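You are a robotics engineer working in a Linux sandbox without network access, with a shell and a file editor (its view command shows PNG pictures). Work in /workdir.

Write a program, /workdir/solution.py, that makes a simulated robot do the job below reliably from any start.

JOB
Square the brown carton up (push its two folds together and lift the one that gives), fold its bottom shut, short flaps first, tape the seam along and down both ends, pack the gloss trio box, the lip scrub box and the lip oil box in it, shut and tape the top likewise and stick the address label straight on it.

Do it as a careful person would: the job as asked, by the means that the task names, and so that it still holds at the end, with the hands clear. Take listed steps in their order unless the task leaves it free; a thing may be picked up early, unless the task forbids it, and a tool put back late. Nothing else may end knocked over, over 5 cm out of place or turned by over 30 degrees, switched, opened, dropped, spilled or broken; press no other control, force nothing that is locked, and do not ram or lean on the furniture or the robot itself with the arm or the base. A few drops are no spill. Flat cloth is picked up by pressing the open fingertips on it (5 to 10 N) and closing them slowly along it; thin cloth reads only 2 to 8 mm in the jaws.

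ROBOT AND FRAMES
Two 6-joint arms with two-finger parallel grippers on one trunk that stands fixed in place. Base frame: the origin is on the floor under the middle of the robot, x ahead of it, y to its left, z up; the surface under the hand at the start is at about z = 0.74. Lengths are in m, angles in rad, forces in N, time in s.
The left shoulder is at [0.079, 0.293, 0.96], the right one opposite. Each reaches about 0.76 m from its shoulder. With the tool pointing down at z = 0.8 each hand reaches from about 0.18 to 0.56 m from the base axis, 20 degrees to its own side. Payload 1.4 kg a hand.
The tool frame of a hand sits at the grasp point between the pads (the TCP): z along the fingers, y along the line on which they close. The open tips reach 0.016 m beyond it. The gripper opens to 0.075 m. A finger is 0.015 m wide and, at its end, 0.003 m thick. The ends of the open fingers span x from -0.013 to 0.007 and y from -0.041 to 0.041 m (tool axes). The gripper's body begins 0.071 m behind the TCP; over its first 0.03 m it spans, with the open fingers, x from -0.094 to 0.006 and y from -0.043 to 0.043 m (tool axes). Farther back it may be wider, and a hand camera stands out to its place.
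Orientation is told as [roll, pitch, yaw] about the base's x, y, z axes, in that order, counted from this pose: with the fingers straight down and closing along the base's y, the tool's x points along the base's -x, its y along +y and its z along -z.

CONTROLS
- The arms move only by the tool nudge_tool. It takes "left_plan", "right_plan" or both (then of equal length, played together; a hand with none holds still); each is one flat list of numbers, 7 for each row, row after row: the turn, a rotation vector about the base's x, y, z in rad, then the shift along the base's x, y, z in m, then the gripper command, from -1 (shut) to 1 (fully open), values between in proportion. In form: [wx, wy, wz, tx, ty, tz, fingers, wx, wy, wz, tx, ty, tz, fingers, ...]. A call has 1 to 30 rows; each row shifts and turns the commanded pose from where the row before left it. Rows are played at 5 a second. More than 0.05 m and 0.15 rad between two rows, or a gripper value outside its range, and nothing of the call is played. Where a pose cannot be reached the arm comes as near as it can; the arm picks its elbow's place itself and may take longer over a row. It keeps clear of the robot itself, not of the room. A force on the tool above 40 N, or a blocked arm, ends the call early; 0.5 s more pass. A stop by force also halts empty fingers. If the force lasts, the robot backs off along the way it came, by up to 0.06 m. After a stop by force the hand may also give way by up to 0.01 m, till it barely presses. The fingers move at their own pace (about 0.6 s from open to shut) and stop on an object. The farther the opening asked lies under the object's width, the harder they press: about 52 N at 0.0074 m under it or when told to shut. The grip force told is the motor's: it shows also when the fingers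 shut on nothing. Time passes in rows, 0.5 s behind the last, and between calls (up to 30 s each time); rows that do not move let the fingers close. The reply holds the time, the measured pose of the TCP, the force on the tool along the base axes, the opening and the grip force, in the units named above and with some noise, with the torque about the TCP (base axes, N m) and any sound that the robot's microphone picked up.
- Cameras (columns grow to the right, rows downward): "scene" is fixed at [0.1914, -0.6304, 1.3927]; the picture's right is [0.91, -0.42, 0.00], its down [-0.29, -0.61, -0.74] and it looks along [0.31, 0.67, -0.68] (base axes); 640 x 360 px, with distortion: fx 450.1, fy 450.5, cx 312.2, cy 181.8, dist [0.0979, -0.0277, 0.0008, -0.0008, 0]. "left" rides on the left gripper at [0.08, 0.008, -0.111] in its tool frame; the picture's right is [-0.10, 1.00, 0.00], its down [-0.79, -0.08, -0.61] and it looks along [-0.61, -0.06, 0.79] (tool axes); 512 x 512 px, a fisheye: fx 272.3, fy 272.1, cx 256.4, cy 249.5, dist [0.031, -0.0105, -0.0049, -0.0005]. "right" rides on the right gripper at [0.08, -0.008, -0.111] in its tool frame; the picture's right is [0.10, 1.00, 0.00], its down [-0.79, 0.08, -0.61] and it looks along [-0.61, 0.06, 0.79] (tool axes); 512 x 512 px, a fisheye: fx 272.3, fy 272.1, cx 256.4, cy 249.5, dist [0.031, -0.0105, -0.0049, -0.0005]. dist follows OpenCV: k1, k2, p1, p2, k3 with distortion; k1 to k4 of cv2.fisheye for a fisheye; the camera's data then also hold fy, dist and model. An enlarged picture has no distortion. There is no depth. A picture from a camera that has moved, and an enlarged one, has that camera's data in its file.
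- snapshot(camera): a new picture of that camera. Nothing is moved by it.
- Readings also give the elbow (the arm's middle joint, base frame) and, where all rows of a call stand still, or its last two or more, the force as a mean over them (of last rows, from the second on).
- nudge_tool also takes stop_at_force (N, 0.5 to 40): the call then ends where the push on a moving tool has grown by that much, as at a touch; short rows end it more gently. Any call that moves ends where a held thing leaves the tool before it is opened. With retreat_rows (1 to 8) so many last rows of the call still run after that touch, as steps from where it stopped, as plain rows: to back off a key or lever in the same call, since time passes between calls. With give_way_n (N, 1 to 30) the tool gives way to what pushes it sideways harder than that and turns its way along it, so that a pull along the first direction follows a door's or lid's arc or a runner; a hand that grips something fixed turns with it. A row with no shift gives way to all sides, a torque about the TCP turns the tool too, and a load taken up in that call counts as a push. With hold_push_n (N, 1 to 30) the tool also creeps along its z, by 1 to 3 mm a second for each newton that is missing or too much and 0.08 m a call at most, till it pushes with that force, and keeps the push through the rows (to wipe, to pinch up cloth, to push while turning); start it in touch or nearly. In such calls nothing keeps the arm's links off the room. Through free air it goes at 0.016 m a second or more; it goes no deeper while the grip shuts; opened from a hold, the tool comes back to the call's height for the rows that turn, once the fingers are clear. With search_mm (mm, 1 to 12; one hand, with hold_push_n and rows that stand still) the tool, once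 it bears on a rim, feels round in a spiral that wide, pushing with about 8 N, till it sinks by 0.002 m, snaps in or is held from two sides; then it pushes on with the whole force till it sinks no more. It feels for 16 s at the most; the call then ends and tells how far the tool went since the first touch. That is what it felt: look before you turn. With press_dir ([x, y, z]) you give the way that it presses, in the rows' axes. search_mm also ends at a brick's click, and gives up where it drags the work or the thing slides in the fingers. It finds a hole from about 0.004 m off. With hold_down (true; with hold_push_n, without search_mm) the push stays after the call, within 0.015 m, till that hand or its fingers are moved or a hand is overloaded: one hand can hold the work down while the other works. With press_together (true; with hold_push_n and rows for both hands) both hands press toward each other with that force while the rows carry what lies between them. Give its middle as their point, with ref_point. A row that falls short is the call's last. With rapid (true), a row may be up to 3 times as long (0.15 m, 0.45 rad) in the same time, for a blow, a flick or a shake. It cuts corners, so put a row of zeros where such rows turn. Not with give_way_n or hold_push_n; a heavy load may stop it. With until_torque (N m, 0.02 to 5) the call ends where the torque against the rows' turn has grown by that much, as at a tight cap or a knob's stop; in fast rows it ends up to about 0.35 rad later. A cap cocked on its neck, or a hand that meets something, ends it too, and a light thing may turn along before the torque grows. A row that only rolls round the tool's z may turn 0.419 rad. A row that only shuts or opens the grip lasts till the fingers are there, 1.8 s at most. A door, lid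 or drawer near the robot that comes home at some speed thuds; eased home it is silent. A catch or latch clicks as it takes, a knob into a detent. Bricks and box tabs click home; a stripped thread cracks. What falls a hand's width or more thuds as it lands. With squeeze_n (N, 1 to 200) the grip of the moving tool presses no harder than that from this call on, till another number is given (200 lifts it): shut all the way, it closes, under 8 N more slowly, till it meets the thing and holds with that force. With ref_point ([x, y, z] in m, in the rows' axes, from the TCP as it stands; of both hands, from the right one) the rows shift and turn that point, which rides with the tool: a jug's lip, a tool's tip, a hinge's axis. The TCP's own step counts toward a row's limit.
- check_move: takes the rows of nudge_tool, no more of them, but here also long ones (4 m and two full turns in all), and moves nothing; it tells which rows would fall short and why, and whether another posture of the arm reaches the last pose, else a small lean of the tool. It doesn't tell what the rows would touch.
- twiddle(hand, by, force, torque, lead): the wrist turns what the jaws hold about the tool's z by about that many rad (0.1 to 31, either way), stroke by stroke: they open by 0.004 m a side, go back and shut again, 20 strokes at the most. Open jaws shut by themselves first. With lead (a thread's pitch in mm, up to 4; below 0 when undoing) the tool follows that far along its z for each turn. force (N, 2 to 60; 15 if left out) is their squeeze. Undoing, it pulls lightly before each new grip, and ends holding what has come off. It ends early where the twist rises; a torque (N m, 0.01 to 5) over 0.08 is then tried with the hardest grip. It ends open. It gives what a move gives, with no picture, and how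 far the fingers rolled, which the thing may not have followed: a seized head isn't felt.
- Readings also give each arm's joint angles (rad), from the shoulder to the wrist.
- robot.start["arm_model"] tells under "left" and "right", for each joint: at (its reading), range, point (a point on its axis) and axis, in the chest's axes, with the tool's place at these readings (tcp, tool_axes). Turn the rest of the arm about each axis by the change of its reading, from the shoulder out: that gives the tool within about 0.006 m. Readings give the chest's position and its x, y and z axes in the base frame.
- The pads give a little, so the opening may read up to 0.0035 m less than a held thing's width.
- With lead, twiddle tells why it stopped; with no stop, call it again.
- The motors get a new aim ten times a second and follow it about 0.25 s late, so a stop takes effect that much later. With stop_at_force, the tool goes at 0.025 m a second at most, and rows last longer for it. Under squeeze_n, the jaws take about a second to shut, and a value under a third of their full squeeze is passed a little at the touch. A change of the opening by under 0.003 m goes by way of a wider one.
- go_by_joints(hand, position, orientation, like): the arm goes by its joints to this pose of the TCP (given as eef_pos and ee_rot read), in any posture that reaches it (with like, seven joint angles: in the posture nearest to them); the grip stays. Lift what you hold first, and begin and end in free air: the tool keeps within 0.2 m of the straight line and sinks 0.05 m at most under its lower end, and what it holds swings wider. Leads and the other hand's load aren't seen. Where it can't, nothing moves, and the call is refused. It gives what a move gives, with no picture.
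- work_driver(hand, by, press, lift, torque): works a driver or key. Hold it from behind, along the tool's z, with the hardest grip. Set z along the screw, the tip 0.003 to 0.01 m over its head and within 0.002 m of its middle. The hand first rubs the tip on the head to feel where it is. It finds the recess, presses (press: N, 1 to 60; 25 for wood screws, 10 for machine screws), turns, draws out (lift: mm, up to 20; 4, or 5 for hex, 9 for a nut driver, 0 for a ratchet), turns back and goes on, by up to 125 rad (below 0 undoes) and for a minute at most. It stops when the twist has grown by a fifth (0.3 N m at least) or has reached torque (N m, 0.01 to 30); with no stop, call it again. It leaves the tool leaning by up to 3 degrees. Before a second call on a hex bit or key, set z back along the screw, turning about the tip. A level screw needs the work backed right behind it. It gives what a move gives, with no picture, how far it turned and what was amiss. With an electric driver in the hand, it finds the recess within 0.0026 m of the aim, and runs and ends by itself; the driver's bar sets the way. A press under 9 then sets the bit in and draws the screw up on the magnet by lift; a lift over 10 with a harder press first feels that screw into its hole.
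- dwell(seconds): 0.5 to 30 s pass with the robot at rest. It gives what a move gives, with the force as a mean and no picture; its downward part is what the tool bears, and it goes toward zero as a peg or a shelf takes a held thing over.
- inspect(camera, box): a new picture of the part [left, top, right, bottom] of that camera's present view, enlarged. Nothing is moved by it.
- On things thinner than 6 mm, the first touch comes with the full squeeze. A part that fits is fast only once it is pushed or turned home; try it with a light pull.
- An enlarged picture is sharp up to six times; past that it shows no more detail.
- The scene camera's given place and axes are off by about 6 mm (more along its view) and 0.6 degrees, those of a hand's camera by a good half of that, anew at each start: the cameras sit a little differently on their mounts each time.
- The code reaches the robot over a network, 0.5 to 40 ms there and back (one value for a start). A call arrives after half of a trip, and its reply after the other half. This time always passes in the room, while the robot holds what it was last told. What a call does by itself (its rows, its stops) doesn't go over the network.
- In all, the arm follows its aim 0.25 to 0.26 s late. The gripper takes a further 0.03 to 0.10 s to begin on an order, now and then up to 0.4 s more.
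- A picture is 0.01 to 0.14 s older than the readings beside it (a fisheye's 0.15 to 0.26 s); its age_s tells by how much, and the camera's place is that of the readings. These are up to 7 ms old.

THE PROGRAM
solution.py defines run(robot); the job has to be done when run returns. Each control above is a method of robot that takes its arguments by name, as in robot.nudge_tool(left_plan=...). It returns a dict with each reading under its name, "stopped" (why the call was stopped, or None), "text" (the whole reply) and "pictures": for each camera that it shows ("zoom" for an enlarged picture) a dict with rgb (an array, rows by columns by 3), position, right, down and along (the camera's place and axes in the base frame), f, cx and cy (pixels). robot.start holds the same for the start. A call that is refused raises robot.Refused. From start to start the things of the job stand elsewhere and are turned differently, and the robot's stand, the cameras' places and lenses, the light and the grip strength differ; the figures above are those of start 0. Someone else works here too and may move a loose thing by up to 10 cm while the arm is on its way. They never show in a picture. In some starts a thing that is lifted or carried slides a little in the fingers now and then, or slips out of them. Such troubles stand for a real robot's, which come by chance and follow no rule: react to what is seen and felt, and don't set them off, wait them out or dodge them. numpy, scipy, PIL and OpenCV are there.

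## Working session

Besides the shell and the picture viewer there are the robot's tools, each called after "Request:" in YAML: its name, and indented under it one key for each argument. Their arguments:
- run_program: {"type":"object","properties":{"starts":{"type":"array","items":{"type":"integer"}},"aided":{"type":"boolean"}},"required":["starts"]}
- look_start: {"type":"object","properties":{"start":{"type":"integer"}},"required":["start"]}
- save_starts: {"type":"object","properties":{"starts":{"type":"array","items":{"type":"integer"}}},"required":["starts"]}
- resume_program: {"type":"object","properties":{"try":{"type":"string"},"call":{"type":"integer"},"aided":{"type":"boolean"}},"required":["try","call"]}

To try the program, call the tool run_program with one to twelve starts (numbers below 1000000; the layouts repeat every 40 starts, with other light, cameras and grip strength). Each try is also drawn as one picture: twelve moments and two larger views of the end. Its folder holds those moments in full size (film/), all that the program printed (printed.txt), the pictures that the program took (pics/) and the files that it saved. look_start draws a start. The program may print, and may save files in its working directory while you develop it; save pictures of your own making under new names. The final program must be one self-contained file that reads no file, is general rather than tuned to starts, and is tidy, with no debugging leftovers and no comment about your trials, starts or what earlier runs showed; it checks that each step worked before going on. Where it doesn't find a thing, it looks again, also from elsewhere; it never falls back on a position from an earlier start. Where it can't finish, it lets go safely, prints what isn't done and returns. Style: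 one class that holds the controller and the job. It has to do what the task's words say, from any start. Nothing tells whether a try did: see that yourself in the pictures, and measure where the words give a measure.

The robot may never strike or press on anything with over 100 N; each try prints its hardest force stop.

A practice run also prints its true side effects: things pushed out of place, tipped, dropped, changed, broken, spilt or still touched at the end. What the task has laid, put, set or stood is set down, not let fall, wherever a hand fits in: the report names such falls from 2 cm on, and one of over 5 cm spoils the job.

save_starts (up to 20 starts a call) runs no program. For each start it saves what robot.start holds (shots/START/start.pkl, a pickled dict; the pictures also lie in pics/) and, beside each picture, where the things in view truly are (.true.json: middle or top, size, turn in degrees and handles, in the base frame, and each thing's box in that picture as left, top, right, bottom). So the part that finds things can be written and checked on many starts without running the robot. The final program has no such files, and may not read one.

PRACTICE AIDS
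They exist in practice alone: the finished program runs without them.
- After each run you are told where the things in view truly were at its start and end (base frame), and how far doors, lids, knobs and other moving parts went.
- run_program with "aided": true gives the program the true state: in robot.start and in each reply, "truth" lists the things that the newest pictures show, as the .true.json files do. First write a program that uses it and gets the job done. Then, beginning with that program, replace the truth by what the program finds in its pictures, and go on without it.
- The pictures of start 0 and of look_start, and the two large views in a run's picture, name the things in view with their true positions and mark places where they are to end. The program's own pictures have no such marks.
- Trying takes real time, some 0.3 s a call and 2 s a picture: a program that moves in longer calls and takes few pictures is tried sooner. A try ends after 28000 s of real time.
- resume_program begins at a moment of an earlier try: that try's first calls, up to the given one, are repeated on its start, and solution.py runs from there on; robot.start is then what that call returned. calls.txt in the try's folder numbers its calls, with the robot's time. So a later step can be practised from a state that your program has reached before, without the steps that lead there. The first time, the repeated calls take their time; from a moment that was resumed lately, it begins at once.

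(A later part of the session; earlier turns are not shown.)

```bash
cd /workdir; cat src/d_see.py src/z_dev.py
```

```text
    # ------------------------------------------------------------ looking

    def view_of(self, h):
        picture, (p, R) = self.reading['pictures'][h], self.read_pose(h)
        axes = np.c_[picture['right'], picture['down'], picture['along']]
        self.mount[h] = Camera((picture['position'] - p) @ R, R.T @ axes,
                               [picture[k] for k in ('f', 'fy', 'cx', 'cy')] + list(picture['dist']))
        view = View(h, inverse(ARMS[h], p, R)[0], self.mount[h], np.log(picture['rgb'].astype(np.float32) + 8))
        camera, blind = self.camera(view), blind_spots(view.mount, opening(self.width(h)), view.image.shape[:2])
        centres, radii = self.balls(OTHER[h])
        sizes = 1.2 * camera.lens[0] * (radii + .012) / length(centres - camera.p)
        for pixel, size in zip(project(camera, centres), sizes):
            cv2.circle(blind, pixel.astype(int), int(size), 1, -1)
        view.image[blind > 0] = np.nan
        return view

    def snap(self, h):
        self.reading = {**self.reading, **self.robot.snapshot(camera=h)}
        return self.view_of(h)

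    def camera(self, view):
        return camera_of(view, self.error[view.hand])

    def perch(self, h, azimuth, pitch, z=1.01):
        """A waypoint high over the near part of the table; the azimuth counts outward."""
        out = heading(azimuth if h == 'left' else -azimuth)
        return Way(at_height(ARMS[h].root + out * .26, z), frame_zx(mix(-EZ, out, pitch), -out), 1)

    def rest(self, h):
        self.go(h, self.perch(h, -5 if h == 'left' else 25, 15))

    def glance(self, h, azimuth, pitch):
        self.go(h, self.perch(h, azimuth, pitch))
        return self.snap(h)

    def view_ways(self, h, centre, leans, distances):
        """Waypoints within easy reach from which the camera looks at the centre."""
        draws = self.rng.uniform((0, 0, leans[0], distances[0]), (360, 360, leans[1], distances[1]), (2500, 4))
        ways = [gaze_at(centre, mix(-EZ, heading(a), lean), distance, heading(b)) for a, b, lean, distance in draws]
        score = self.rate(h, [[way] for way in ways], room=.045)
        ways = [way for way, x in zip(ways, score) if x > min(.7, score.max() - .1)]
        if score.max() < .3:
            raise Trouble(f'the {h} camera cannot be brought near enough')
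        return ways, np.array([inverse(self.arm[h], way.p, way.R)[0] for way in ways])

    def look(self, h, points, leans, distances, solids=()):
        """A picture in which as many of the points as may be are in clear sight."""
        ways, q = self.view_ways(h, points.mean(0), leans, distances)
        blind = cv2.dilate(blind_spots(self.mount[h], 1, (512, 512)), np.ones((25, 25)))
        cameras = [carried(self.mount[h], way.p, way.R) for way in ways]
        pixels = np.array([project(camera, points) for camera in cameras])
        columns, rows = np.moveaxis(np.clip(pixels, 10, 501).astype(int), -1, 0)
        lost = (blind[rows, columns] > 0) | (np.abs(pixels - 256) > 246).any(-1)
        lost |= np.array([hidden(camera.p, points, solids) for camera in cameras])
        cost = lost.mean(1) + .12 * np.abs(q - self.target[h].q).max(1)
        cost += [.5 * length(camera.p - points.mean(0)) for camera in cameras]
        self.go(h, ways[cost.argmin()])
        return self.snap(h)

    def tints_at(self, view, points, solids=()):
        camera = self.camera(view)
        found = tints(colours(cv2.blur(view.image, (3, 3)), project(camera, points))) - self.wood[view.hand]
        found[hidden(camera.p, points, solids)] = np.nan
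        return found

    def chart(self, views, colour, points):
        """How like the colour each point is, from -.5 to .5; 0 where it is not seen."""
        total, weights = 0, 1e-4
        for view in views:
            like = likeness(self.tints_at(view, points, [self.room['trunk']]), colour) - .5
            weight = np.isfinite(like) * unit(self.camera(view).p - points)[..., 2] ** 4
            total, weights = total + np.nan_to_num(like) * weight, weights + weight
        return (total / weights).astype(np.float32)

    def seek(self, name, views, near=vec(.45, -.15), within=.7, yaws=None):
        """Where the thing's colours are best seen, and how well."""
        thing = THINGS[name]
        cell, z = .0035 + .015 * min(thing.half[:2]), TABLE + thing.half[2]
        points = square_grid(int((within + thing.half.max()) / cell), cell) + at_height(near, z)
        allowed = length(points - at_height(near, z)) < within
        if self.table_top and name != 'table':
            allowed &= self.on_table(points, 0)
        charts = [self.chart(views, mark.colour, points + EZ * mark.middle[2]) for mark in thing.marks]
        score, index, yaw = best_match(charts, cell, thing.marks, thing.yaws if yaws is None else yaws, allowed)
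        return Box(points.reshape(-1, 3)[index], yawed(yaw), thing.half), score

    def fit(self, views, names, model, spreads, reach, wobble=WOBBLE):
        images = [(view.image, cut_out(view.image, self.wood[view.hand], names)) for view in views]
        return fit_edges(images, [self.camera(view) for view in views], model, spreads, reach, self.rng, wobble)

    def fit_thing(self, name, box, views, spread=.008, reach=24, wobble=WOBBLE):
        """The thing's box, shifted and turned so that its edges lie on those in the pictures, and the fit."""
        def box_at(x):
            return Box(box.c + vec(x[0], x[1], 0), yawed(x[2]) @ box.R, box.half)

        def model(x, eye):
            edges, solids = THINGS[name].shape((eye - box.c) @ box.R)
            c, R, _ = box_at(x)
            return placed(edges, c, R), [moved(solid, c, R) for solid in solids]

        fit = self.fit(views, THINGS[name].colours, model, vec(1, 1, .7 / box.half[0] / DEG) * spread, reach, wobble)
        return box_at(fit.x), fit

    def gauge(self, h, centre, count):
        """Pictures of the centre from postures that differ as much as they can."""
        ways, q = self.view_ways(h, centre, (0, 52), (.25, .4))
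        J = np.array([np.c_[jacobian(self.arm[h], x), np.eye(6)[:, :2] * .5] for x in q]) * vec(10, 10, 10, 3, 3, 3)[:, None]
        known, chosen, views = np.eye(8), [], []
        for _ in range(count):
            gains = known + np.swapaxes(J, 1, 2) @ J
            chosen.append(np.argmax(np.linalg.slogdet(gains)[1] - 9 * np.isin(range(len(q)), chosen)))
            known = gains[chosen[-1]]
        for i in sorted(chosen, key=lambda i: q[i, 5]):
            self.go(h, ways[i])
            views.append(self.snap(h))
        self.rest(h)
        return views

    def calibrate(self, views, anew):
        """Finds the errors of the arms and their cameras from pictures of the flat carton."""
        start, sights = self.room['flat carton'], []
        yaws = yaw_of(start.R[:, 0]) + np.arange(-16, 17, 4)
        for view in views:
            box = self.seek('flat carton', [view], start.c, .1, yaws)[0] if anew else start
            fit = self.fit_thing('flat carton', box, [view], 1e-6, 40 if anew else 20, WOBBLE * (7 if anew else 2.5))[1]
            if np.nanmean(fit.support) > .2 and np.isfinite(fit.support).mean() > .45:
                doubt = np.linalg.inv(fit.information[3:, 3:] + np.eye(6) * 1e3) + np.diag(WOBBLE * .7) ** 2
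                camera = carried(fit.cameras[0], -box.c @ box.R, box.R.T)
                sights.append((view, camera, np.linalg.cholesky(np.linalg.inv(doubt))))
        if min(sum(sight[0].hand == h for sight in sights) for h in HANDS) < 5:
            raise Trouble('the flat carton is not seen well enough to gauge the arms')

        def unpack(x):
            box = Box(start.c + vec(x[0], x[1], 0) * .1, yawed(x[2] * 20) @ start.R, start.half)
            return box, dict(zip(HANDS, x[3:].reshape(2, -1) * ERROR_SPREADS))

        def misses(x):
            (box, error), rows = unpack(x), []
            for view, camera, weights in sights:
                seen, due = carried(camera, box.c, box.R), camera_of(view, error[view.hand])
                rows.append(np.r_[(due.p - seen.p) @ seen.R, turn_of(seen.R.T @ due.R)] @ weights)
            return np.array(rows)

        x = np.zeros(3 + 2 * len(ERROR_SPREADS))
        J = np.stack([(misses(step) - misses(x)) * 100 for step in np.eye(len(x)) * .01], -1)
        for _ in range(15):
            miss = misses(x)
            trust = 1 / (1 + (length(miss) / max(5, 1.5 * np.median(length(miss)))) ** 2)
            weighted = (J * trust[:, None, None]).reshape(-1, len(x))
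            x -= np.linalg.solve(weighted.T @ weighted + np.eye(len(x)), weighted.T @ (miss * trust[:, None]).ravel() + x)
        self.room['flat carton'], self.error = unpack(x)
        for h in HANDS:
            self.arm[h] = arm_of(h, self.error[h])
            self.take_over(h, 1)
        return length(miss)

    def on_table(self, points, margin):
        table = self.table_top
        return (np.abs((points - table.c) @ table.R)[..., :2] < table.half[:2] - margin).all(-1)

    def chart_room(self, views):
        """Finds the table, with the walls and the clutter beside it, and the leaflet."""
        self.table_top = c, R, half = self.seek('table', views)[0]
        self.room['side wall'] = moved(block((.3, half[1] + .2, 0), (1, .2, 1)), c, R)
        self.room['rear wall'] = moved(block((half[0] + .2, 0, 0), (.2, 1, 1)), c, R)
        self.room['clutter'] = moved(block((0, -half[1] - .3, 0), (.4, .24, .12)), c, R)
        c, R, _ = self.seek('leaflet', views, c + R[:, 0] * .14, .16, yaw_of(-R[:, 1]) + np.arange(-21, 22, 3))[0]
        self.room['leaflet'] = moved(block((0, .02, .16), (.23, .025, .17)), c, R @ turn(-34 * DEG * EX))

    def gauge_wood(self, views):
        """The tint of the table's wood in each camera: it is brighter than most of what lies before the robot."""
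        for h in HANDS:
            found = np.vstack([self.tints_at(view, square_grid(30, .01) * (.7, 1.2, 0) + (.45, -.12, TABLE)).reshape(-1, 3)
                               for view in views if view.hand == h])
            found = found[np.isfinite(found[:, 0])]
            low, high = np.percentile(found[:, 0], (55, 90))
            self.wood[h] = self.wood[h] + np.median(found[(found[:, 0] > low) & (found[:, 0] < high)], 0)


# ================================================================ development shim (not in the final program)
import builtins, pickle, sys, os, glob, time, traceback
np.set_printoptions(precision=4, suppress=True, linewidth=200)
LOG = None
def log(*a):
    builtins.print(*a, file=LOG, flush=True)
def I(x): return ','.join(str(int(round(v))) for v in np.ravel(x))
def plain(x):
    if isinstance(x, tuple) and hasattr(x, '_fields'): return {'__nt': type(x).__name__, 'v': [plain(v) for v in x]}
    if isinstance(x, dict): return {k: plain(v) for k, v in x.items()}
    if isinstance(x, (list, tuple)): return type(x)(plain(v) for v in x)
    return x
def unplain(x):
    if isinstance(x, dict) and '__nt' in x: return globals()[x['__nt']](*[unplain(v) for v in x['v']])
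    if isinstance(x, dict): return {k: unplain(v) for k, v in x.items()}
    if isinstance(x, (list, tuple)): return type(x)(unplain(v) for v in x)
    return x
def caller(skip=()):
    f = sys._getframe(2); names = []
    while f and len(names) < 2:
        if f.f_code.co_name not in ('play', 'move', 'go', 'snap', 'view_of', 'attempt', '<lambda>') + skip: names.append(f'{f.f_code.co_name}:{f.f_lineno}')
        f = f.f_back
    return names[0]
class Spy:
    def __init__(s, robot): s.r, s.n, s.truth, s.start, s.Refused = robot, 0, {}, robot.start, robot.Refused; s.take(robot.start)
    def take(s, reply):
        for t in reply.get('truth') or []: s.truth[t['name']] = t
        s.fresh = reply.get('truth') or []
        return reply
    def __getattr__(s, name):
        def call(**k):
            s.n += 1
            return s.take(getattr(s.r, name)(**k))
        return call
class Dev(Packer):
    def __init__(s, robot):
        super().__init__(Spy(robot)); s.pics = 0
    def view_of(s, h):
        v = super().view_of(h); s.pics += 1; name = f'{s.pics:03d}_{h[0]}'
        cv2.imwrite(name + '.png', s.reading['pictures'][h]['rgb'][:, :, ::-1])
        pickle.dump(plain(dict(view=v._replace(image=None), truth=s.robot.truth, fresh=s.robot.fresh, side=s.target[h].side, state=s.state(), where=caller())), open(name + '.pkl', 'wb'))
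        return v
    def state(s): return {k: v for k, v in s.__dict__.items() if k not in ('robot', 'reading', 'rng', 'pics')}
    def play(s, targets):
        try: super().play(targets)
        except Trouble:
            log('STOP', caller(), s.reading['text'][:700]); log({h: [I(t[h].q / DEG) for t in targets[::3]] for h in targets[0]}, {h: I(s.joints(h) / DEG) for h in HANDS}); raise
```

```bash
cd /workdir; for f in sq.py ro.py ff.py lf.py; do echo "#### $f"; cat $f; done
```

```text
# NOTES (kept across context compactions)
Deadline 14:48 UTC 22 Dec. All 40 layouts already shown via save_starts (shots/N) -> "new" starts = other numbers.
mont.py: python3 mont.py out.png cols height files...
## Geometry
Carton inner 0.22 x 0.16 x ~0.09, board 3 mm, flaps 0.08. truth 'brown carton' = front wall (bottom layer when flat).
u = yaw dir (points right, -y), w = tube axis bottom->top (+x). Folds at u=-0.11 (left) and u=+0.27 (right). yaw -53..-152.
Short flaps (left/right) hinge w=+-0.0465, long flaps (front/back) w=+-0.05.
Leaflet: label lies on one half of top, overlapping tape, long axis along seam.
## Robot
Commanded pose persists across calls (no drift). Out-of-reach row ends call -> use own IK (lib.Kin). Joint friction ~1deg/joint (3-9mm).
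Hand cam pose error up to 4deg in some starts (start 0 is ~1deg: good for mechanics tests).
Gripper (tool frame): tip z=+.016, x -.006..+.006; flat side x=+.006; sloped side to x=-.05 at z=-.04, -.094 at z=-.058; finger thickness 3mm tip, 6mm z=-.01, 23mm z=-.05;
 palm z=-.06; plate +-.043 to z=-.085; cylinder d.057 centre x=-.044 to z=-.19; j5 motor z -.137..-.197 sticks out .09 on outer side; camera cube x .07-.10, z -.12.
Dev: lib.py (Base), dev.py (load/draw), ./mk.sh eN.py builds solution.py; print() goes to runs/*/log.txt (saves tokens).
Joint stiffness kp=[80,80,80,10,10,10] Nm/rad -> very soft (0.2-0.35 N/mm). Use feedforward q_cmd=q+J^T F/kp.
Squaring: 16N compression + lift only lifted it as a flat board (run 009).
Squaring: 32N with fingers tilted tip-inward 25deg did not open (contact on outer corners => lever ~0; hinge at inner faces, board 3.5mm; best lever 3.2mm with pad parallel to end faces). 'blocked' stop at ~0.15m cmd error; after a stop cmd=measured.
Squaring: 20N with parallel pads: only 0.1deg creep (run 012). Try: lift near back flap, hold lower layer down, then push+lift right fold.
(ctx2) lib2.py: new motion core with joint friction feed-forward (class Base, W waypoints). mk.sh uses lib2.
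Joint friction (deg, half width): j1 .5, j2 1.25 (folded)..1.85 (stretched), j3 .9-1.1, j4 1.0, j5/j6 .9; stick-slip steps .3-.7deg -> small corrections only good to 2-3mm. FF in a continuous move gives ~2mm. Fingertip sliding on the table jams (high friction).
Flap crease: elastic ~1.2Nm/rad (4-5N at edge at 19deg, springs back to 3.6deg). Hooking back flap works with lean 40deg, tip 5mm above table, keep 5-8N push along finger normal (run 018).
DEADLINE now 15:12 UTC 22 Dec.
SQUARING WORKS (run 019, e7.py): closed fingers, closing dir along u; left leaning out 25deg (undercut), right leaning in 8deg (overhang); 15N, lift right fold 60mm, then 25N -> opens to 25deg (limited by fold height).
Walls spring back ~62deg (92->30, 117->52): must over-fold to ~152. Opens at 15-20N. Base.save()/states.pkl restores my controller state on resume_program; s.mem for own data.
#### sq.py
def square(s,T=10):
    c,C=carton_true(s.truth); u,w=C[:,0],C[:,1]
    def P(a,b,z): return c+C@A(a,b-.01,z)
    def RL(a): return rv(w*-a*D)@frame_zx(-EZ,-w)
    def RR(a): return rv(w*a*D)@frame_zx(-EZ,u)
    s.goto(left=tip(P(-.125,0,.05),RL(25),-1),right=tip(P(.29,0,.05),RR(20),-1))
    s.move(left=tip(P(-.119,0,.0),RL(25)),right=tip(P(.287,0,.002),RR(20)),v=.05); brief(s,'down')
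    def stage(F,th,a,b,steep=None,out=0):
        f=A(.11+.16*np.cos(th*D),0,.16*np.sin(th*D)); d=C@unit(f+A(.11,0,0))
        if steep: d=C@A(np.cos(steep*D),0,np.sin(steep*D))
        return tip(P(-.113,0,0),RL(a),F=F*d-3*EZ),tip(P(*f+A(.004+out,0,-.003)),RR(b),F=-F*d)
    for st in ((15,0,25,20),(15,22,25,15),(22,22,25,15),(9,45,30,10),(6,75,35,0),(5,93,42,0),(9,97,42,0,70)):
        l,r=stage(*st); r=s.move(left=l,right=r,v=.08,w=.4)
    brief(s,f'{st}')
    s.move(left=[tip(P(-.19,-.03,.07),RL(42))],v=.1); s.goto(left=W(A(.28,.26,.92),ori(0,-.2,0)));  brief(s,'left away')
    s.move(right=[stage(7,118,0,0,75)[1],stage(7,135,0,0,80)[1]],v=.06); brief(s,135)
    if T: s.wait(T)
    s.move(right=[stage(2,118,0,0,75)[1],stage(0,100,0,0,75,.005)[1],stage(0,80,0,0,75,.015)[1],tip(P(.17,0,.2),RR(0))],v=.08); brief(s,'free')
#### ro.py
def roll_path(h,c0,c1,n0,n1,half,reach,gam,p0,way,fl=1):
    """one hand's waypoints for a quarter turn about the grip axis n (left to right); reach(a): how far the carton hangs below the grip"""
    k=1 if h=='left' else -1
    def at(c,n,a,out=0,F=0):
        b=p0+(a if way>0 else 90-a); d=np.cross(EZ,n)*cs(b)[0]-EZ*cs(b)[1]
        return tip(c-n*k*(half+.002+out),frame_zx(n*k*cs(gam)[0]+d*cs(gam)[1],-d*fl),.2,F*n*k)
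    P=[at(c0+EZ*.02,n0,0,.04),at(c0,n0,0,.012),at(c0,n0,0),at(c0,n0,0,0,6)]
    for a in range(0,91,15):
        m=c0+(c1-c0)*a/90; m[2]=TABLE+reach(a)+.015; P.append(at(m,unit(n0+(n1-n0)*a/90),a,0,6))
    return P+[at(c1-EZ*.003,n1,90,0,6),at(c1,n1,90),at(c1,n1,90,.03)]
def roll(s,c0,c1,n0,n1,half,side,way=1):
    reach=lambda a:(c0[2]-TABLE)*cs(a)[0]+(c1[2]-TABLE)*cs(a)[1]
    P={}
    for h in HANDS:
        O=[(g,p,fl) for g in (40,47,33,54) for fl in (1,-1) for p in (25,15,35,5,45,55)]
        C=[roll_path(h,c0,c1,n0,n1,half,reach,g,p,way,fl) for g,p,fl in O]; i=s.choose(h,C,('carton',),False); P[h]=C[i]; print(O[i])
    part=lambda a,b:{h:P[h][a:b] for h in HANDS}
    s.goto(**{h:P[h][0] for h in HANDS}); qs(s)
    s.move(**part(1,2)); brief(s,'near'); s.move(**part(2,4),v=.04); brief(s,'grip')
    s.move(**part(4,8),v=.1,w=.5); brief(s,'half'); s.snap('scene'); s.move(**part(8,11),v=.1,w=.5); brief(s,'turned'); tube(s,(c1,EX))
    s.move(**part(11,12),v=.04); brief(s,'down'); s.move(**part(12,14),v=.06); s.snap('scene'); brief(s,'free')
def put_gun(s,o,G):
    gp,gR=s.mem['grasp']; p,R=o+G@gp,G@gR
    s.goto(right=W(p+EZ*.06,R),w=.5); s.trim('right'); s.move(right=W(p+EZ*.02),v=.04); s.trim('right'); brief(s,'over',['right'])
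    s.move(right=W(p),v=.03); s.load['right']=(0.,A(0,0,0)); s.bias['right']*=0; s.move(right=W(p),hold=2); brief(s,'down',['right']); s.snap('right')
    s.move(right=W(g=.4),hold=4); s.held['right']=None; s.move(right=W(p+EZ*.08)); s.snap('right'); print(s.truth['red tape gun']); true_room(s)
#### ff.py
def short_flaps(s,c,u,zh,T=10,amax=140):
    f=np.cross(EZ,u); c=A(c[0],c[1],zh); F={h:6. for h in HANDS}
    def geo(h,a):
        n=u*(1 if h=='left' else -1); return n,EZ*np.cos(a*D)+n*np.sin(a*D),n*np.cos(a*D)-EZ*np.sin(a*D)
    def W2(a,r=.064,out=0,k=0,lean=28):
        o={}
        for h in HANDS:
            n,e,m=geo(h,a)
            z=unit(-EZ*np.cos(lean*D)+n*np.sin(lean*D)+f*.15)
            o[h]=tip(c-n*.11+e*r-m*(.006+out),frame_zx(z,-n),-1,k*F[h]*m)
        return o
    def seq(*L): return {h:[x[h] for x in L] for h in HANDS}
    s.goto(**W2(0,out=.04)); qs(s)
    s.move(**W2(0,out=.0),v=.06); brief(s,'touch')
    for a in (15,30,45,60,75,90,105,120,130,amax):
        s.move(**W2(a,k=min(a/25,1)),v=.04); brief(s,f"{a} {F['left']:.1f} {F['right']:.1f}")
        for h in HANDS: F[h]=float(np.clip(F[h]+200*(s.want(h)[0]-s.pose(h)[0])@geo(h,a)[2],2,12))
    qs(s); s.wait(T); brief(s,'held')
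    s.move(**seq(W2(115,k=.4),W2(85),W2(60,r=.07,out=.02),W2(10,r=.08,out=.03)),v=.07); brief(s,'free'); return tube(s)
#### lf.py
def turn_by_flap(s,h,c,u,ztop,to,yaw):
    u1=heading(yaw); c=A(c[0],c[1],ztop-.018); c1=A(*to,ztop-.018)
    def P(c,u,g,side,k,lean): f=np.cross(EZ,u); return W(c+f*.0815*side,frame_zy(-EZ*cs(lean)[0]+u*cs(lean)[1],f*k),g)
    opts=[(side,k,lean) for lean in (0,-15,15,-30,30,-45,45) for side in (-1,1) for k in (1,-1)]
    o=opts[s.choose(h,[[shifted(P(c,u,0,*o),EZ*.04),P(c,u,0,*o),shifted(P(c1,u1,0,*o),EZ*.04)] for o in opts],('carton',))]; print(o)
    s.goto(**{h:shifted(P(c,u,0,*o),EZ*.04)}); qs(s)
    s.move(**{h:P(c,u,0,*o)},v=.06); s.move(**{h:W(g=-1)},hold=5); print('width',s.last[h+'_grip_width'])
    s.move(**{h:[shifted(P(c,u,-1,*o),EZ*.006),shifted(P(c1,u1,-1,*o),EZ*.006),P(c1,u1,-1,*o)]},v=.08,w=.4); brief(s,'turned')
    s.move(**{h:W(g=0)},hold=4); s.move(**{h:shifted(P(c1,u1,0,*o),EZ*.04)}); s.snap('scene'); return tube(s,(c1,u1))
def fold_pair(s,c,n0,half,zh,F0,T=4,r=.06):
    """folds the two flaps whose hinges lie at c -+ n0*half; the left hand works toward +n0"""
    c=A(c[0],c[1],zh); Rs={}; N={'left':n0,'right':-n0}; u=np.cross(EZ,n0)
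    def geo(h,a): n=N[h]; return n,EZ*cs(a)[0]+n*cs(a)[1],n*cs(a)[0]-EZ*cs(a)[1]
    def on(h,R,a,out=0,F=None,r=r):
        n,e,m=geo(h,a); return poke(c-n*half+e*r-m*(.003+out),R,m,F)
    def stop(h,R,out=0,F=None): return on(h,R,0,out,F,-.02)
    for h in HANDS:
        n=N[h]; C=fan(-EZ+n*.9,u,(10,20),(0,180,30,-30,150,210)); Rs[h]=C[s.choose(h,[[on(h,R,0,.025),on(h,R,0),on(h,R,90),stop(h,R,.005)] for R in C],('carton flap',),False,fence=(c,n))]
    s.goto(right=on('right',Rs['right'],0,.025),left=stop('left',Rs['left'],.025)); qs(s)
    for h,o in (('right','left'),('left','right')):
        F=F0; R=Rs[h]
        s.move(**{h:on(h,R,0),o:stop(o,Rs[o])},v=.06); brief(s,'near')
        for a in (10,25,45,65,80,90):
            n,e,m=geo(h,a); P=F*(m-e*.4*cs(a)[0])
            s.move(**{h:on(h,R,a,0,P),o:stop(o,Rs[o],0,-n*(P@n))},v=.05); brief(s,f"{a} {F:.1f}")
            F=float(np.clip(F+150*s.lag(h)@m,F0*.5,F0*1.6))
        s.wait(T)
        path=[on(h,R,65,0,F*.3*geo(h,65)[2]),on(h,R,40,.005),on(h,R,15,.02,r=.07)]
        if h=='right': s.move(right=path+[on(h,R,0,.025),stop(h,R,.025)],left=[stop(o,Rs[o])]*3+[stop(o,Rs[o],.025),on(o,Rs[o],0,.025)],v=.08)
        else: s.move(left=path,right=[stop(o,Rs[o])]*2+[stop(o,Rs[o],.03)],v=.08)
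        brief(s,'free'); c1,R1=tube(s,(c,u))
    return c1,R1
def hold_flaps(s,c,u,zt,xh=.06,F=16):
    f=np.cross(EZ,u); c=A(c[0],c[1],zt)-u*xh
    C=[frame_zy(-EZ*cs(a)[0]+u*cs(a)[1],f*k) for a in (40,35,45,30) for k in (1,-1)]
    R=C[s.choose('left',[[tip(c+EZ*.07,R,1),tip(c+EZ*.004,R,0)] for R in C],('carton flap',))]
    s.goto(left=tip(c+EZ*.075,R,1)); qs(s)
    s.move(left=[tip(c+EZ*.045,R,1),tip(c+EZ*.025,R,.6,-EZ*F*.6),tip(c+EZ*.004,R,.3,-EZ*F)],v=.03); brief(s,'hold'); print(s.last['left_grip_width'])
    return tube(s,(c+u*xh,u))
```

```bash
cd /workdir; for f in gn.py e13.py e14.py e17.py e18.py dbg.py; do echo "#### $f"; cat $f; done
```

```text
#### gn.py
ROL=A(.141,-.050,0)
GB=np.array([[x,-.017,0,.019] for x in (-.14,-.11,-.08,-.05)]+[[.036+.026*cs(a)[0],.009+.026*cs(a)[1],0,.032] for a in range(0,360,60)]+[[x,y,z,.012] for x,y in ((.141,-.05),(.118,-.034),(.1,-.02)) for z in (-.018,.018)])
def grasp(t,fl=-1,xg=-.045): return A(xg,-.017,-.004),frame_zy(A(np.sin(t*D),0,-np.cos(t*D)),EY*fl)
def gun_true(s):
    t=s.truth['red tape gun']; return A(*t['centre']),rv(EZ*t['yaw']*D)
def pick_gun(s,t=15):
    o,G=gun_true(s); gp,gR=grasp(t); p,R=o+G@gp,G@gR
    s.goto(right=W(p+EZ*.07,R,.6)); qs(s); s.snap('right')
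    s.move(right=W(p),v=.06); brief(s,'at gun',['right'])
    s.move(right=W(g=-1),hold=6); print('width',s.last['right_grip_width'],s.last['right_grasp_force']); brief(s,'shut',['right']); s.snap('right')
    s.room.pop('gun',0); s.held['right']=np.c_[(GB[:,:3]-gp)@gR,GB[:,3]]; s.mem['grasp']=(gp,gR)
    s.move(right=W(p+EZ*.08),v=.05); s.wait(1);  brief(s,'lifted',['right']); jlog(s,'',['right']); s.snap('right'); print(s.truth['red tape gun'],s.last['right_moment'])
def gun_at(s,c,X,a,b,th,F=None):
    gp,gR=s.mem['grasp']
    gx=-X*cs(th)[0]-EZ*cs(th)[1]; gy=-X*cs(th)[1]+EZ*cs(th)[0]; G=np.c_[gx,gy,np.cross(gx,gy)]
    return tip(c+X*a+EZ*b,G@gR,None,F,(ROL-gp)@gR)
#### e13.py
def views(s,tag):
    s.zoom('scene',[230,90,460,250],tag)
    print(tag,'gun',s.truth['red tape gun']['centre'],[ {k:v for k,v in t.items() if k!='box'} for n,t in s.truth.items() if 'tape' in n and 'gun' not in n])
def run(robot):
    s=Base(robot); true_room(s); s.room.pop('gun',0)
    off=pickle.load(open('/workdir/v/off.pkl','rb'))
    if not DRY:
        for h in HANDS: s.cmd[h]=(s.cmd[h][0]+off[h][0],s.cmd[h][1]@off[h][1])
    c,R=tube(s,(A(.44,-.04,.87),heading(-30))); u=R[:,0]*np.sign(-R[1,0]); c[2]=.923; X=-u; B=np.c_[X,np.cross(EZ,X),EZ]
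    gp,gR=grasp(15); gp=gp+A(-.005,0,.012); s.mem['grasp']=(gp,gR); s.load['right']=(4.5,(A(.03,0,0)-gp)@gR); at=(ROL-gp)@gR
    L=s.want('left'); L=W(L.p+A(-.015,.01,0),L.R); s.mem['L']=tuple(L)
    def go(a,b,th,n=None,Fn=0,Ft=0*EZ):
        F=Ft+(0 if n is None else n*Fn)
        s.move(right=gun_at(s,c,X,a,b,th,F),left=L._replace(F=-X*(F@X)-16*EZ),v=.04,w=.3)
        print(I((a*1e3,b*1e3,th)),'lag',I(s.lag('right',at)@B*1e3),'rot',I(logR(s.pose('right')[1]@s.want('right').R.T)@B/D),'b',I(s.bias['right']/D*10),'F',I(s.force('right')@B),s.angles())
        s.trim('right',[] if n is None else [n],at)
    for a in (-.16,-.15,-.14,-.13): go(a,-.04,72)
    go(-.125,-.04,72,X,5); views(s,'a')
    for b in (-.03,-.02,-.01,0): go(-.125,b,72,X,4,EZ*2)
    views(s,'b'); tube(s,(c,u))
    go(-.125,.012,72,X,1,EZ*2); go(-.122,.022,72,None,0,EZ*2); go(-.11,.02,72,None,0,X*1.5+EZ); views(s,'c')
    for a in (-.1,-.085,-.07): go(a,.012,75,-EZ,5,X*2)
    views(s,'d')
    for a in (-.05,-.03,-.01): go(a,.012,78,-EZ,5,X*2)
    views(s,'e'); tube(s,(c,u)); s.snap('left')
#### e14.py
def views(s,tag):
    s.zoom('scene',[200,100,400,250],tag)
def look_pose(h,target,dirn,dist,up):
    k=1 if h=='left' else -1
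    R=frame_zx(dirn,up)@frame_zx(A(-.3,0,1),EX).T
    return W(target-unit(dirn)*dist-R@A(.08,.008*k,-.111),R,1)
def look(s,h,target,dirs,dist,name):
    C=[look_pose(h,target,d,dist,heading(a)) for d in dirs for a in range(0,360,30)]
    s.goto(**{h:C[s.choose(h,[[x] for x in C],room=.04)]}); p=s.snap(h,name)
    if p: x=project(p,target); s.zoom(h,np.clip([x[0]-110,x[1]-110,x[0]+110,x[1]+110],0,511),name+'z')
def run(robot):
    s=Base(robot); true_room(s); s.room.pop('gun',0)
    c,R=tube(s,(A(.44,-.04,.87),heading(-30))); u=R[:,0]*np.sign(-R[1,0]); c[2]=.923; X=-u; f=np.cross(EZ,u); B=np.c_[X,np.cross(EZ,X),EZ]
    gp,gR=s.mem['grasp']; at=(ROL-gp)@gR; set_carton(s,c,u,.923,(None,None)); s.held['right']=np.c_[(GB[:,:3]-gp)@gR,GB[:,3]]
    L=s.want('left')
    s.move(left=[L,shifted(L,EZ*.03+X*.03)],v=.05); brief(s,'off')
    path=[gun_at(s,c,X,*x) for x in ((0,.012,78),(.03,.012,62),(.07,.012,47),(.113,.012,40),(.125,-.05,40),(.135,-.05,80))]
    C=fan(-EZ-f*.5+u*.5,f,(12,24)); P=c+f*.06+u*.03
    Q=np.array([ik('right',w.p,w.R)[0] for w in path]); body=s.body('right',Q)
    q,m=ik('left',np.array([poke(P,R,-EZ).p for R in C]),np.array(C))
    g=np.min([ball_gap(s.body('left',q,-1),(b,body[1])) for b in body[0]],0)
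    sc=np.minimum(np.minimum(g/.03,m/(20*D)),s.gap('left',q,-1,(),False,True)/.01); i=sc.argmax(); print(i,g[i],m[i]/D,I(q[i]/D)); RL=C[i]
    s.goto(left=poke(P+EZ*.03,RL,-EZ)); s.move(left=[poke(P,RL,-EZ),poke(P,RL,-EZ,-12*EZ)],v=.04); brief(s,'hold')
    def go(a,b,th,n=None,Fn=0,Ft=0*EZ):
        F=Ft+(0 if n is None else n*Fn)
        s.move(right=gun_at(s,c,X,a,b,th,F),left=poke(P,RL,-EZ,-12*EZ-X*(F@X)),v=.04,w=.3)
        print(I((a*1e3,b*1e3,th)),'lag',I(s.lag('right',at)@B*1e3),'rot',I(logR(s.pose('right')[1]@s.want('right').R.T)@B/D),'b',I(s.bias['right']/D*10),'F',I(s.force('right')@B))
        s.trim('right',[] if n is None else [n],at)
    for a,th in ((.01,70),(.03,62),(.05,54),(.07,47),(.09,42),(.105,40)): go(a,.012,th,-EZ,5,X*1.5)
    views(s,'a'); tube(s,(c,u))
    for k in (10,35,60,85): go(.113+.012*cs(k)[1],.012*cs(k)[0],40,-EZ*cs(k)[0]-X*cs(k)[1],4,X*cs(k)[0]-EZ*cs(k)[1])
    views(s,'b'); tube(s,(c,u))
    for b in (-.012,-.025,-.038,-.05): go(.125,b,40,-X,4,-EZ)
    views(s,'c'); tube(s,(c,u))
    for th in (48,56,64,72,80): go(.116-.0277*cs(th+64.4)[0] if th>52 else .125,-.05,th,-X,3,-EZ)
    views(s,'d'); tube(s,(c,u))
    go(.17,-.05,70); go(.17,.04,70)
    s.goto(right=W(s.want('right').p+A(0,-.3,0),rv(EZ*-.5)@s.want('right').R),w=.4)
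    s.move(left=[poke(P,RL,-EZ),poke(P+EZ*.04,RL,-EZ)])
    look(s,'left',c+X*.11,[u-EZ*.6,u-EZ,u-EZ-f*.5],.22,'end')
#### e17.py
def lab(s,tag,h='right',z=None):
    t=s.truth['address label']; print(tag,{k:v for k,v in t.items() if k not in('name','box')},round(s.last['left_grip_width'],4))
def run(robot):
    s=Base(robot); true_room(s); s.room.pop('gun',0); L,a=label_true(s); b=np.cross(EZ,a)
    c,R=tube(s,(A(.44,-.04,.87),heading(-30))); u=R[:,0]*np.sign(-R[1,0]); f=np.cross(EZ,u); c[2]=.923
    put_gun(s,A(.453,-.576,.769),rv(EZ*21*D))
    if DRY: s.room.pop('gun',0)
    def H(a,be,k): return frame_zy(a*cs(be)[0]-EZ*cs(be)[1],EZ*k)
    P=L-a*.043
    look(s,'right',P+a*.04+EZ*.04,[b*1+a*.15-EZ*.55,b+a*.2-EZ*.7],.33,'x',0)
    def see(tag,P):
        p=s.snap('right',tag) if tag=='in' else None; X=s.mem.setdefault('px',project(p,P+a*.04+EZ*.06) if p else A(256,150)); s.zoom('right',np.clip([X[0]-100,X[1]-100,X[0]+100,X[1]+100],0,511),tag+'z')
        lab(s,tag); brief(s,tag,['left'])
    O=[(be,k) for be in (22,27) for k in (1,-1)]
    be,k=O[s.choose('left',[[tip(P-a*.05,H(a,*o),-.3),tip(P,H(a,*o),-.3)] for o in O],('feeder',))]; R=H(a,be,k)
    s.goto(left=tip(P-a*.05,R,-.3)); s.trim('left'); s.move(left=tip(P-a*.025,R),v=.04); s.trim('left'); tipzoom(s,'left',90)
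    s.move(left=tip(P,R),v=.03); tipzoom(s,'left',90); see('in',P)
    s.move(left=W(g=-1),hold=5); see('shut',P)
    s.move(left=tip(P+EZ*.02+a*.003,R),v=.03); see('up20',P)
    s.move(left=tip(P+EZ*.05+a*.01,R),v=.03); see('up50',P)
    s.move(left=tip(P+EZ*.09+a*.02,R),v=.03); see('up90',P)
    s.move(left=tip(P+EZ*.14,R),v=.05); see('up140',P); tipzoom(s,'left',160)
#### e18.py
def lab(s,tag,h='right',z=None):
    t=s.truth['address label']; print(tag,{k:v for k,v in t.items() if k not in('name','box')},round(s.last['left_grip_width'],4))
def run(robot):
    s=Base(robot); true_room(s)
    c,R=tube(s,(A(.44,-.04,.87),heading(-30))); u=R[:,0]*np.sign(-R[1,0]); f=np.cross(EZ,u); c[2]=.923
    k=np.sign(s.want('left').R[2,1]); R=frame_zy(u*cs(27)[0]-EZ*cs(27)[1],EZ*k); M=c+f*.035; E=M+u*.057
    look(s,'right',M,[f*1-u*.2-EZ*.7,f-u*.4-EZ*.7],.25,'x',0)
    def see(tag,cam='right'):
        if cam=='scene': s.zoom('scene',[230,100,390,220],tag+'z')
        else:
            p=s.snap('right',tag) if 'p2' not in s.mem else None; X=s.mem.setdefault('p2',project(p,M+EZ*.02) if p else A(256,150)); s.zoom('right',np.clip([X[0]-110,X[1]-110,X[0]+110,X[1]+110],0,511),tag+'z')
        lab(s,tag); brief(s,tag,['left'])
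    arc=lambda a,r=.099: tip(E-u*r*cs(a)[0]+EZ*(r*cs(a)[1]),R,-1)
    s.move(left=shifted(arc(42),EZ*.05)); s.trim('left'); s.move(left=shifted(arc(42),EZ*.015),v=.04); s.trim('left'); see('over')
    s.move(left=arc(36),v=.03); s.trim('left'); see('touch')
    s.move(left=[arc(25),arc(15,.1)],v=.03); s.trim('left'); see('15')
    s.move(left=arc(5,.101),v=.03); see('5')
    C=fan(-EZ+f*.5-u*.3,f,(12,24)); P=M+u*.01; Q=C[s.choose('right',[[poke(P+EZ*.04,Q,-EZ),poke(P,Q,-EZ),poke(P+u*.04,Q,-EZ)] for Q in C])]
    s.goto(right=poke(P+EZ*.04,Q,-EZ)); s.move(right=[poke(P,Q,-EZ),poke(P,Q,-EZ,-6*EZ)],v=.04); see('press','scene')
    s.move(left=W(g=-.7),hold=4); see('open','scene')
    w=s.want('left'); s.move(left=shifted(w,-u*.03),v=.02); see('back','scene')
    s.move(left=shifted(w,-u*.06+EZ*.04),v=.05); see('away','scene'); s.snap('left')
#### dbg.py
import builtins
_log=open('log.txt','w') if not __name__.startswith('lib') else None
def print(*a,**k):
    if _log: builtins.print(*a,file=_log,flush=True)
    else: builtins.print(*a,**k)
def carton_true(truth):
    t=truth['brown carton inside']; y=t['yaw']*D
    R=np.c_[A(np.cos(y),np.sin(y),0),A(-np.sin(y),np.cos(y),0),EZ]
    p=np.array(t['top'])+R[:,1]*.045; p[2]=.74
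    return p,R
def I(x): return ','.join(str(int(round(v))) for v in x)
def brief(s,tag,hands=HANDS):
    o=str(tag)+' '
    for h in hands:
        p,R=s.pose(h); o+=f"{h[0]}:{I(p*1e3)} e{I(-s.lag(h)*1e3)} F{I(s.force(h))} "
    print(o, s.angles())
def jlog(s,tag,hands=HANDS):
    print(tag,*[f"{h[0]} e{I((s.pose(h)[0]-s.want(h)[0])*1e3)} q{I((s.q(h)-s.now[h].q)/D*10)} b{I(s.bias[h]/D*10)}" for h in hands])
def tipzoom(s,h,half=70,name=None):
    x=256
    return s.zoom(h,[x-half,215-half,x+half,215+half],name)

DRY=False
def tube(s,guess=None):
    """true frame of the squared carton: centre of the walls; X=u (left->right), Z=bottom->top"""
    if DRY and guess is not None: return guess[0],np.c_[guess[1],np.cross(EZ,guess[1]),EZ]
    a=[];b=[]
    for t in s.last['truth']:
        n=t['name'].split()
        if n[:2]!=['brown','carton'] or 'centre' not in t: continue
        side=n[2] if len(n)>2 else 'front'
        d={'front':EY,'back':-EY,'left':-EX,'right':EX}[side]; long=side in('front','back'); r=.08 if long else .11
        if n[-1]=='flap':
            z=EZ if n[3]=='top' else -EZ; an=t['now']*D
            p=d*r+z*(.05 if long else .0465)+rv(np.cross(d,z)*an)@(z*.04+d*.0015)
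        else: p=d*(r+.0015)
        a.append(p); b.append(t['centre'])
    a=np.array(a);b=np.array(b); R=Rot.align_vectors(b-b.mean(0),a-a.mean(0))[0].as_matrix()
    c=b.mean(0)-R@a.mean(0)
    print('   tube',len(a),I(c*1e3),'u',I(R[:,0]*100),'w',I(R[:,2]*100),'res',round(np.abs(a@R.T+c-b).max()*1e3,1))
    return c,R
def qs(s,tag=''): print(tag,*[h[0]+I(s.q(h)/D) for h in HANDS])

def true_room(s):
    for k,n in (('feeder','label feeder'),('leaflet','carton leaflet'),('gun','red tape gun'),('box gloss','gloss trio box'),('box scrub','lip scrub box'),('box oil','lip oil box')):
        if n in s.truth: t=s.truth[n]; s.room[k]=Box(A(*t['centre']),rv(EZ*t['yaw']*D),A(*t['size'])/2)
```

View /workdir/start0/pics/000_scene.png

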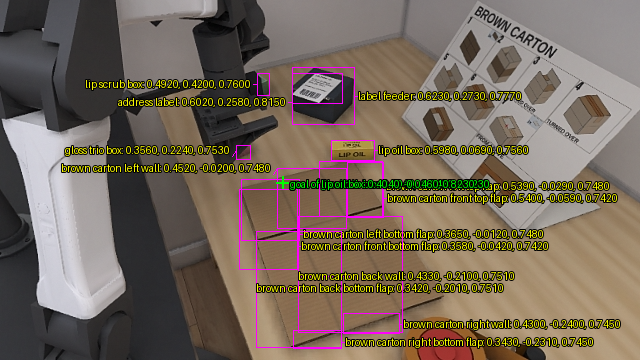

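```bash
cd /workdir; cat src/x_survey.py src/x_probe.py fake.py nv.py; cat t13.py | head -60; ls runs | tail -30; ls runs/043_* | head -30
```

```text
def run(robot):
    global LOG
    LOG = open('log.txt', 'w'); t0 = time.time()
    s = Dev(robot)
    for h in HANDS: s.view_of(h)
    s.room['far'] = Box(vec(.8, -.35, .85), np.eye(3), vec(.22, .5, .16)); s.room['side'] = Box(vec(.6, -.8, .85), np.eye(3), vec(.22, .27, .16))
    s.room['low'] = Box(vec(.6, 0, .74), np.eye(3), vec(.45, 1, .08))
    s.overview()
    for h in HANDS:
        for box in ([0, 0, 200, 200], [156, 0, 356, 200], [312, 0, 512, 200], [0, 130, 200, 330], [312, 130, 512, 330])[:0]: s.robot.inspect(camera=h, box=box)
    T = s.robot.truth; log(sorted(T))
    t = T.get('brown carton')
    if t:
        c = at_height(t['centre'], TABLE) + heading(t['yaw']) * .08
        for h in HANDS[::-1]:
            for way in s.gauge_ways(h, c, 6):
                try: s.go(h, way)
                except Trouble: s.go(h, way)
                s.snap(h); log(h, I(s.joints(h) / DEG), I(s.lag(h) * 1e3))
            s.rest(h)
    pickle.dump(T, open('truth.pkl', 'wb')); log('real', time.time() - t0, 'sim', s.reading['time_s'], 'at', t0)
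def run(robot):
    global LOG
    LOG = open('log.txt', 'w'); s = Dev(robot)
    s.rest('left'); s.rest('right'); out = []
    def probe(h, q):
        p, R = s.sent[h]; q0 = s.target[h].q; rows = []
        for t in np.linspace(0, 1, 21)[1:]:
            p1, R1 = forward(h, q0 + (q - q0) * t)[:2]; rows += [*map(float, turn_of(R1 @ R.T)), *map(float, p1 - p), 1.]; p, R = p1, R1
        return robot.check_move(**{h + '_plan': rows})['text'], q0
    for q in ([-125,14,161,65,74,-25], [78,-48,157,66,135,-36], [-100,20,110,50,90,0], [-100,20,140,20,90,0], [-100,10,140,30,90,0], [-100,-10,140,50,90,0], [-130,40,90,50,90,0]):
        log(q, probe('right', vec(*q) * DEG)[0][:900])
    t0 = time.time()
    while time.time() - t0 < 150:
        h = HANDS[len(out) % 4 > 0]; k = 1 if h == 'left' else -1
        q = s.rng.uniform((-95, -60, 30, -40, 30, -110), (120, 80, 170, 85, 150, 110)) * DEG; q[0] *= k
        p, R = forward(h, q)[:2]
        if R[2, 2] > -.3 or not .74 < p[2] < 1.15 or s.clearance(h, q, 1, ('trunk', 'mast')) < 0: continue
        out.append((h, q, *probe(h, q)))
    pickle.dump(out, open('probe.pkl', 'wb')); log(len(out))
import numpy as np
from scipy.spatial.transform import Rotation as Rot
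R0=np.diag([-1.,1,-1])
class Fake:
    class Refused(Exception): pass
    def __init__(s,st): s.start=st; s.st=dict(st); s.st.update(text='',stopped=None); s.n=0
    def nudge_tool(s,left_plan=None,right_plan=None,**k):
        s.st=dict(s.st); s.n+=1
        for h,pl in (('left',left_plan),('right',right_plan)):
            if pl is None: continue
            rows=np.reshape(pl,(-1,7)); assert len(rows)<=30 and np.linalg.norm(rows[:,:3],axis=1).max()<=.15 and np.linalg.norm(rows[:,3:6],axis=1).max()<=.05 and np.abs(rows[:,6]).max()<=1
            p=np.array(s.st[h+'_eef_pos']); R=Rot.from_euler('xyz',s.st[h+'_ee_rot']).as_matrix()@R0
            for r in rows: R=Rot.from_rotvec(r[:3]).as_matrix()@R; p=p+r[3:6]
            s.st[h+'_eef_pos']=list(p); s.st[h+'_ee_rot']=list(Rot.from_matrix(R@R0).as_euler('xyz')); s.st[h+'_grip_width']=max((rows[-1,6]+1)*.0375,0)
        s.st['time_s']+=len(rows)*.2+.5
        return s.st
    def dwell(s,seconds): s.st=dict(s.st); s.st['time_s']+=seconds; return s.st
    def snapshot(s,camera): return s.st
    def inspect(s,camera,box): return s.st
"""dev helpers on the new sources"""
import sys,os,glob,pickle,json,re
exec(compile(''.join(open('/workdir/src/'+f).read() for f in sorted(os.listdir('/workdir/src')) if f[0] in 'abcdez' and f.endswith('.py')),'ALL','exec'))
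from mont import mont
def load(f):
    f=f[:-4] if f.endswith(('.png','.pkl')) else f
    d=unplain(pickle.load(open(f+'.pkl','rb'))); d['rgb']=cv2.imread(f+'.png')[:,:,::-1].copy(); d['view']=d['view']._replace(image=np.log(d['rgb'].astype(np.float32)+8)); d['name']=f; return d
from nv import *
from fake import Fake
from t9 import flat_true
def oldview(s,f):
    d=pickle.load(open(f,'rb')); h,q,grip,mount,lens,_=d['view']['v']; rgb=cv2.imread(f[:-4]+'.png')[:,:,::-1]
    m=Camera(mount['v'][0],mount['v'][1],lens); im=np.log(rgb.astype(np.float32)+8); im[blind_spots(m,grip[h],(512,512))>0]=np.nan
    return View(h,q[h],m,im),d['truth']
ims=[]
for n in map(int,sys.argv[1:]):
    s=Packer(Fake(pickle.load(open(f'shots/{n}/start.pkl','rb')))); fs=sorted(glob.glob(f'runs/043_start{n}/0*.pkl'))
    V=[oldview(s,f)[0] for f in fs]; T=oldview(s,fs[-1])[1]; c,R=flat_true(T); c=c+R[:,0]*.08; t0=time.time()
    s.gauge_wood(V[:10]); b,sc=s.seek('flat carton',V[:10]); s.room['flat carton']=b
    err=lambda b,c,R,per=360:f"{I((b.c-c)[:2]*1e3)},{wrap(yaw_of(b.R[:,0])-yaw_of(R[:,0]),per):.1f}"
    print(n,'wood',[I(w*100) for w in s.wood.values()],'flat',round(sc,2),err(b,c,R),round(time.time()-t0,1))
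    if len(V)>15:
        for anew in (1,0):
            tr=s.calibrate(V[10:] if anew else V,anew); print('  cal',err(s.room['flat carton'],c,R),I(tr),[I(e[:6]/DEG*10) for e in s.error.values()][:0],round(time.time()-t0,1))
    s.chart_room(V[:10]); o=f"  table {I(s.table_top.c*1e3)},{yaw_of(s.table_top.R[:,0]):.0f}"
    CELL=.004; GRID=square_grid(190,CELL)[30:-60]+vec(.5,-.15,TABLE); im=np.zeros(GRID.shape)
    for k,col in enumerate(('card','wood','white')): im[...,k]=s.chart(V[:10],col,GRID)+.5
    im=np.ascontiguousarray((im*255).astype(np.uint8))
    def draw(b,col):
        P=np.array([b.c+b.R@(b.half*vec(x,y,0)) for x,y in((1,1),(1,-1),(-1,-1),(-1,1))]); cv2.polylines(im,[np.round(((P-GRID[0,0])/CELL)[:,1::-1]).astype(np.int32)],True,col,1)
    draw(s.table_top,(0,255,255)); draw(s.room['leaflet'],(255,255,0))
    for name in (*BOXES,'tape gun','label feeder'):
        b,sc=s.seek(name,V[:10]); t=T.get(name.replace('tape','red tape')); draw(b,(255,255,255))
        o+=f" | {name.split()[-2]} {sc:.2f} "+(err(b,vec(*t['centre']),yawed(t['yaw']),90 if 'scrub' in name else 180 if 'box' in name else 360) if t else '?')
    print(o,round(time.time()-t0,1)); ims.append(im[::-1,::-1].copy())
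mont(ims,'v/m.png',4)
028_start26
029_start0
030_start26
031_start26
032_start26
033_start26
034_start26
035_start26
036_start26
037_start26
038_start26
039_start26
040_start26
041_start26
042_start26
043_start1
043_start13
043_start15
043_start16
043_start21
043_start27
043_start29
043_start3
043_start33
043_start39
043_start6
043_start9
044_start13
044_start9
045_start9
runs/043_start1:
001_l.pkl
001_l.png
002_r.pkl
002_r.png
003_l.pkl
003_l.png
004_l.pkl
004_l.png
005_l.pkl
005_l.png
006_l.pkl
006_l.png
007_r.pkl
007_r.png
008_r.pkl
008_r.png
009_r.pkl
009_r.png
010_r.pkl
010_r.png
011_r.pkl
011_r.png
012_r.pkl
012_r.png
013_r.pkl
013_r.png
014_r.pkl
014_r.png
015_r.pkl
```

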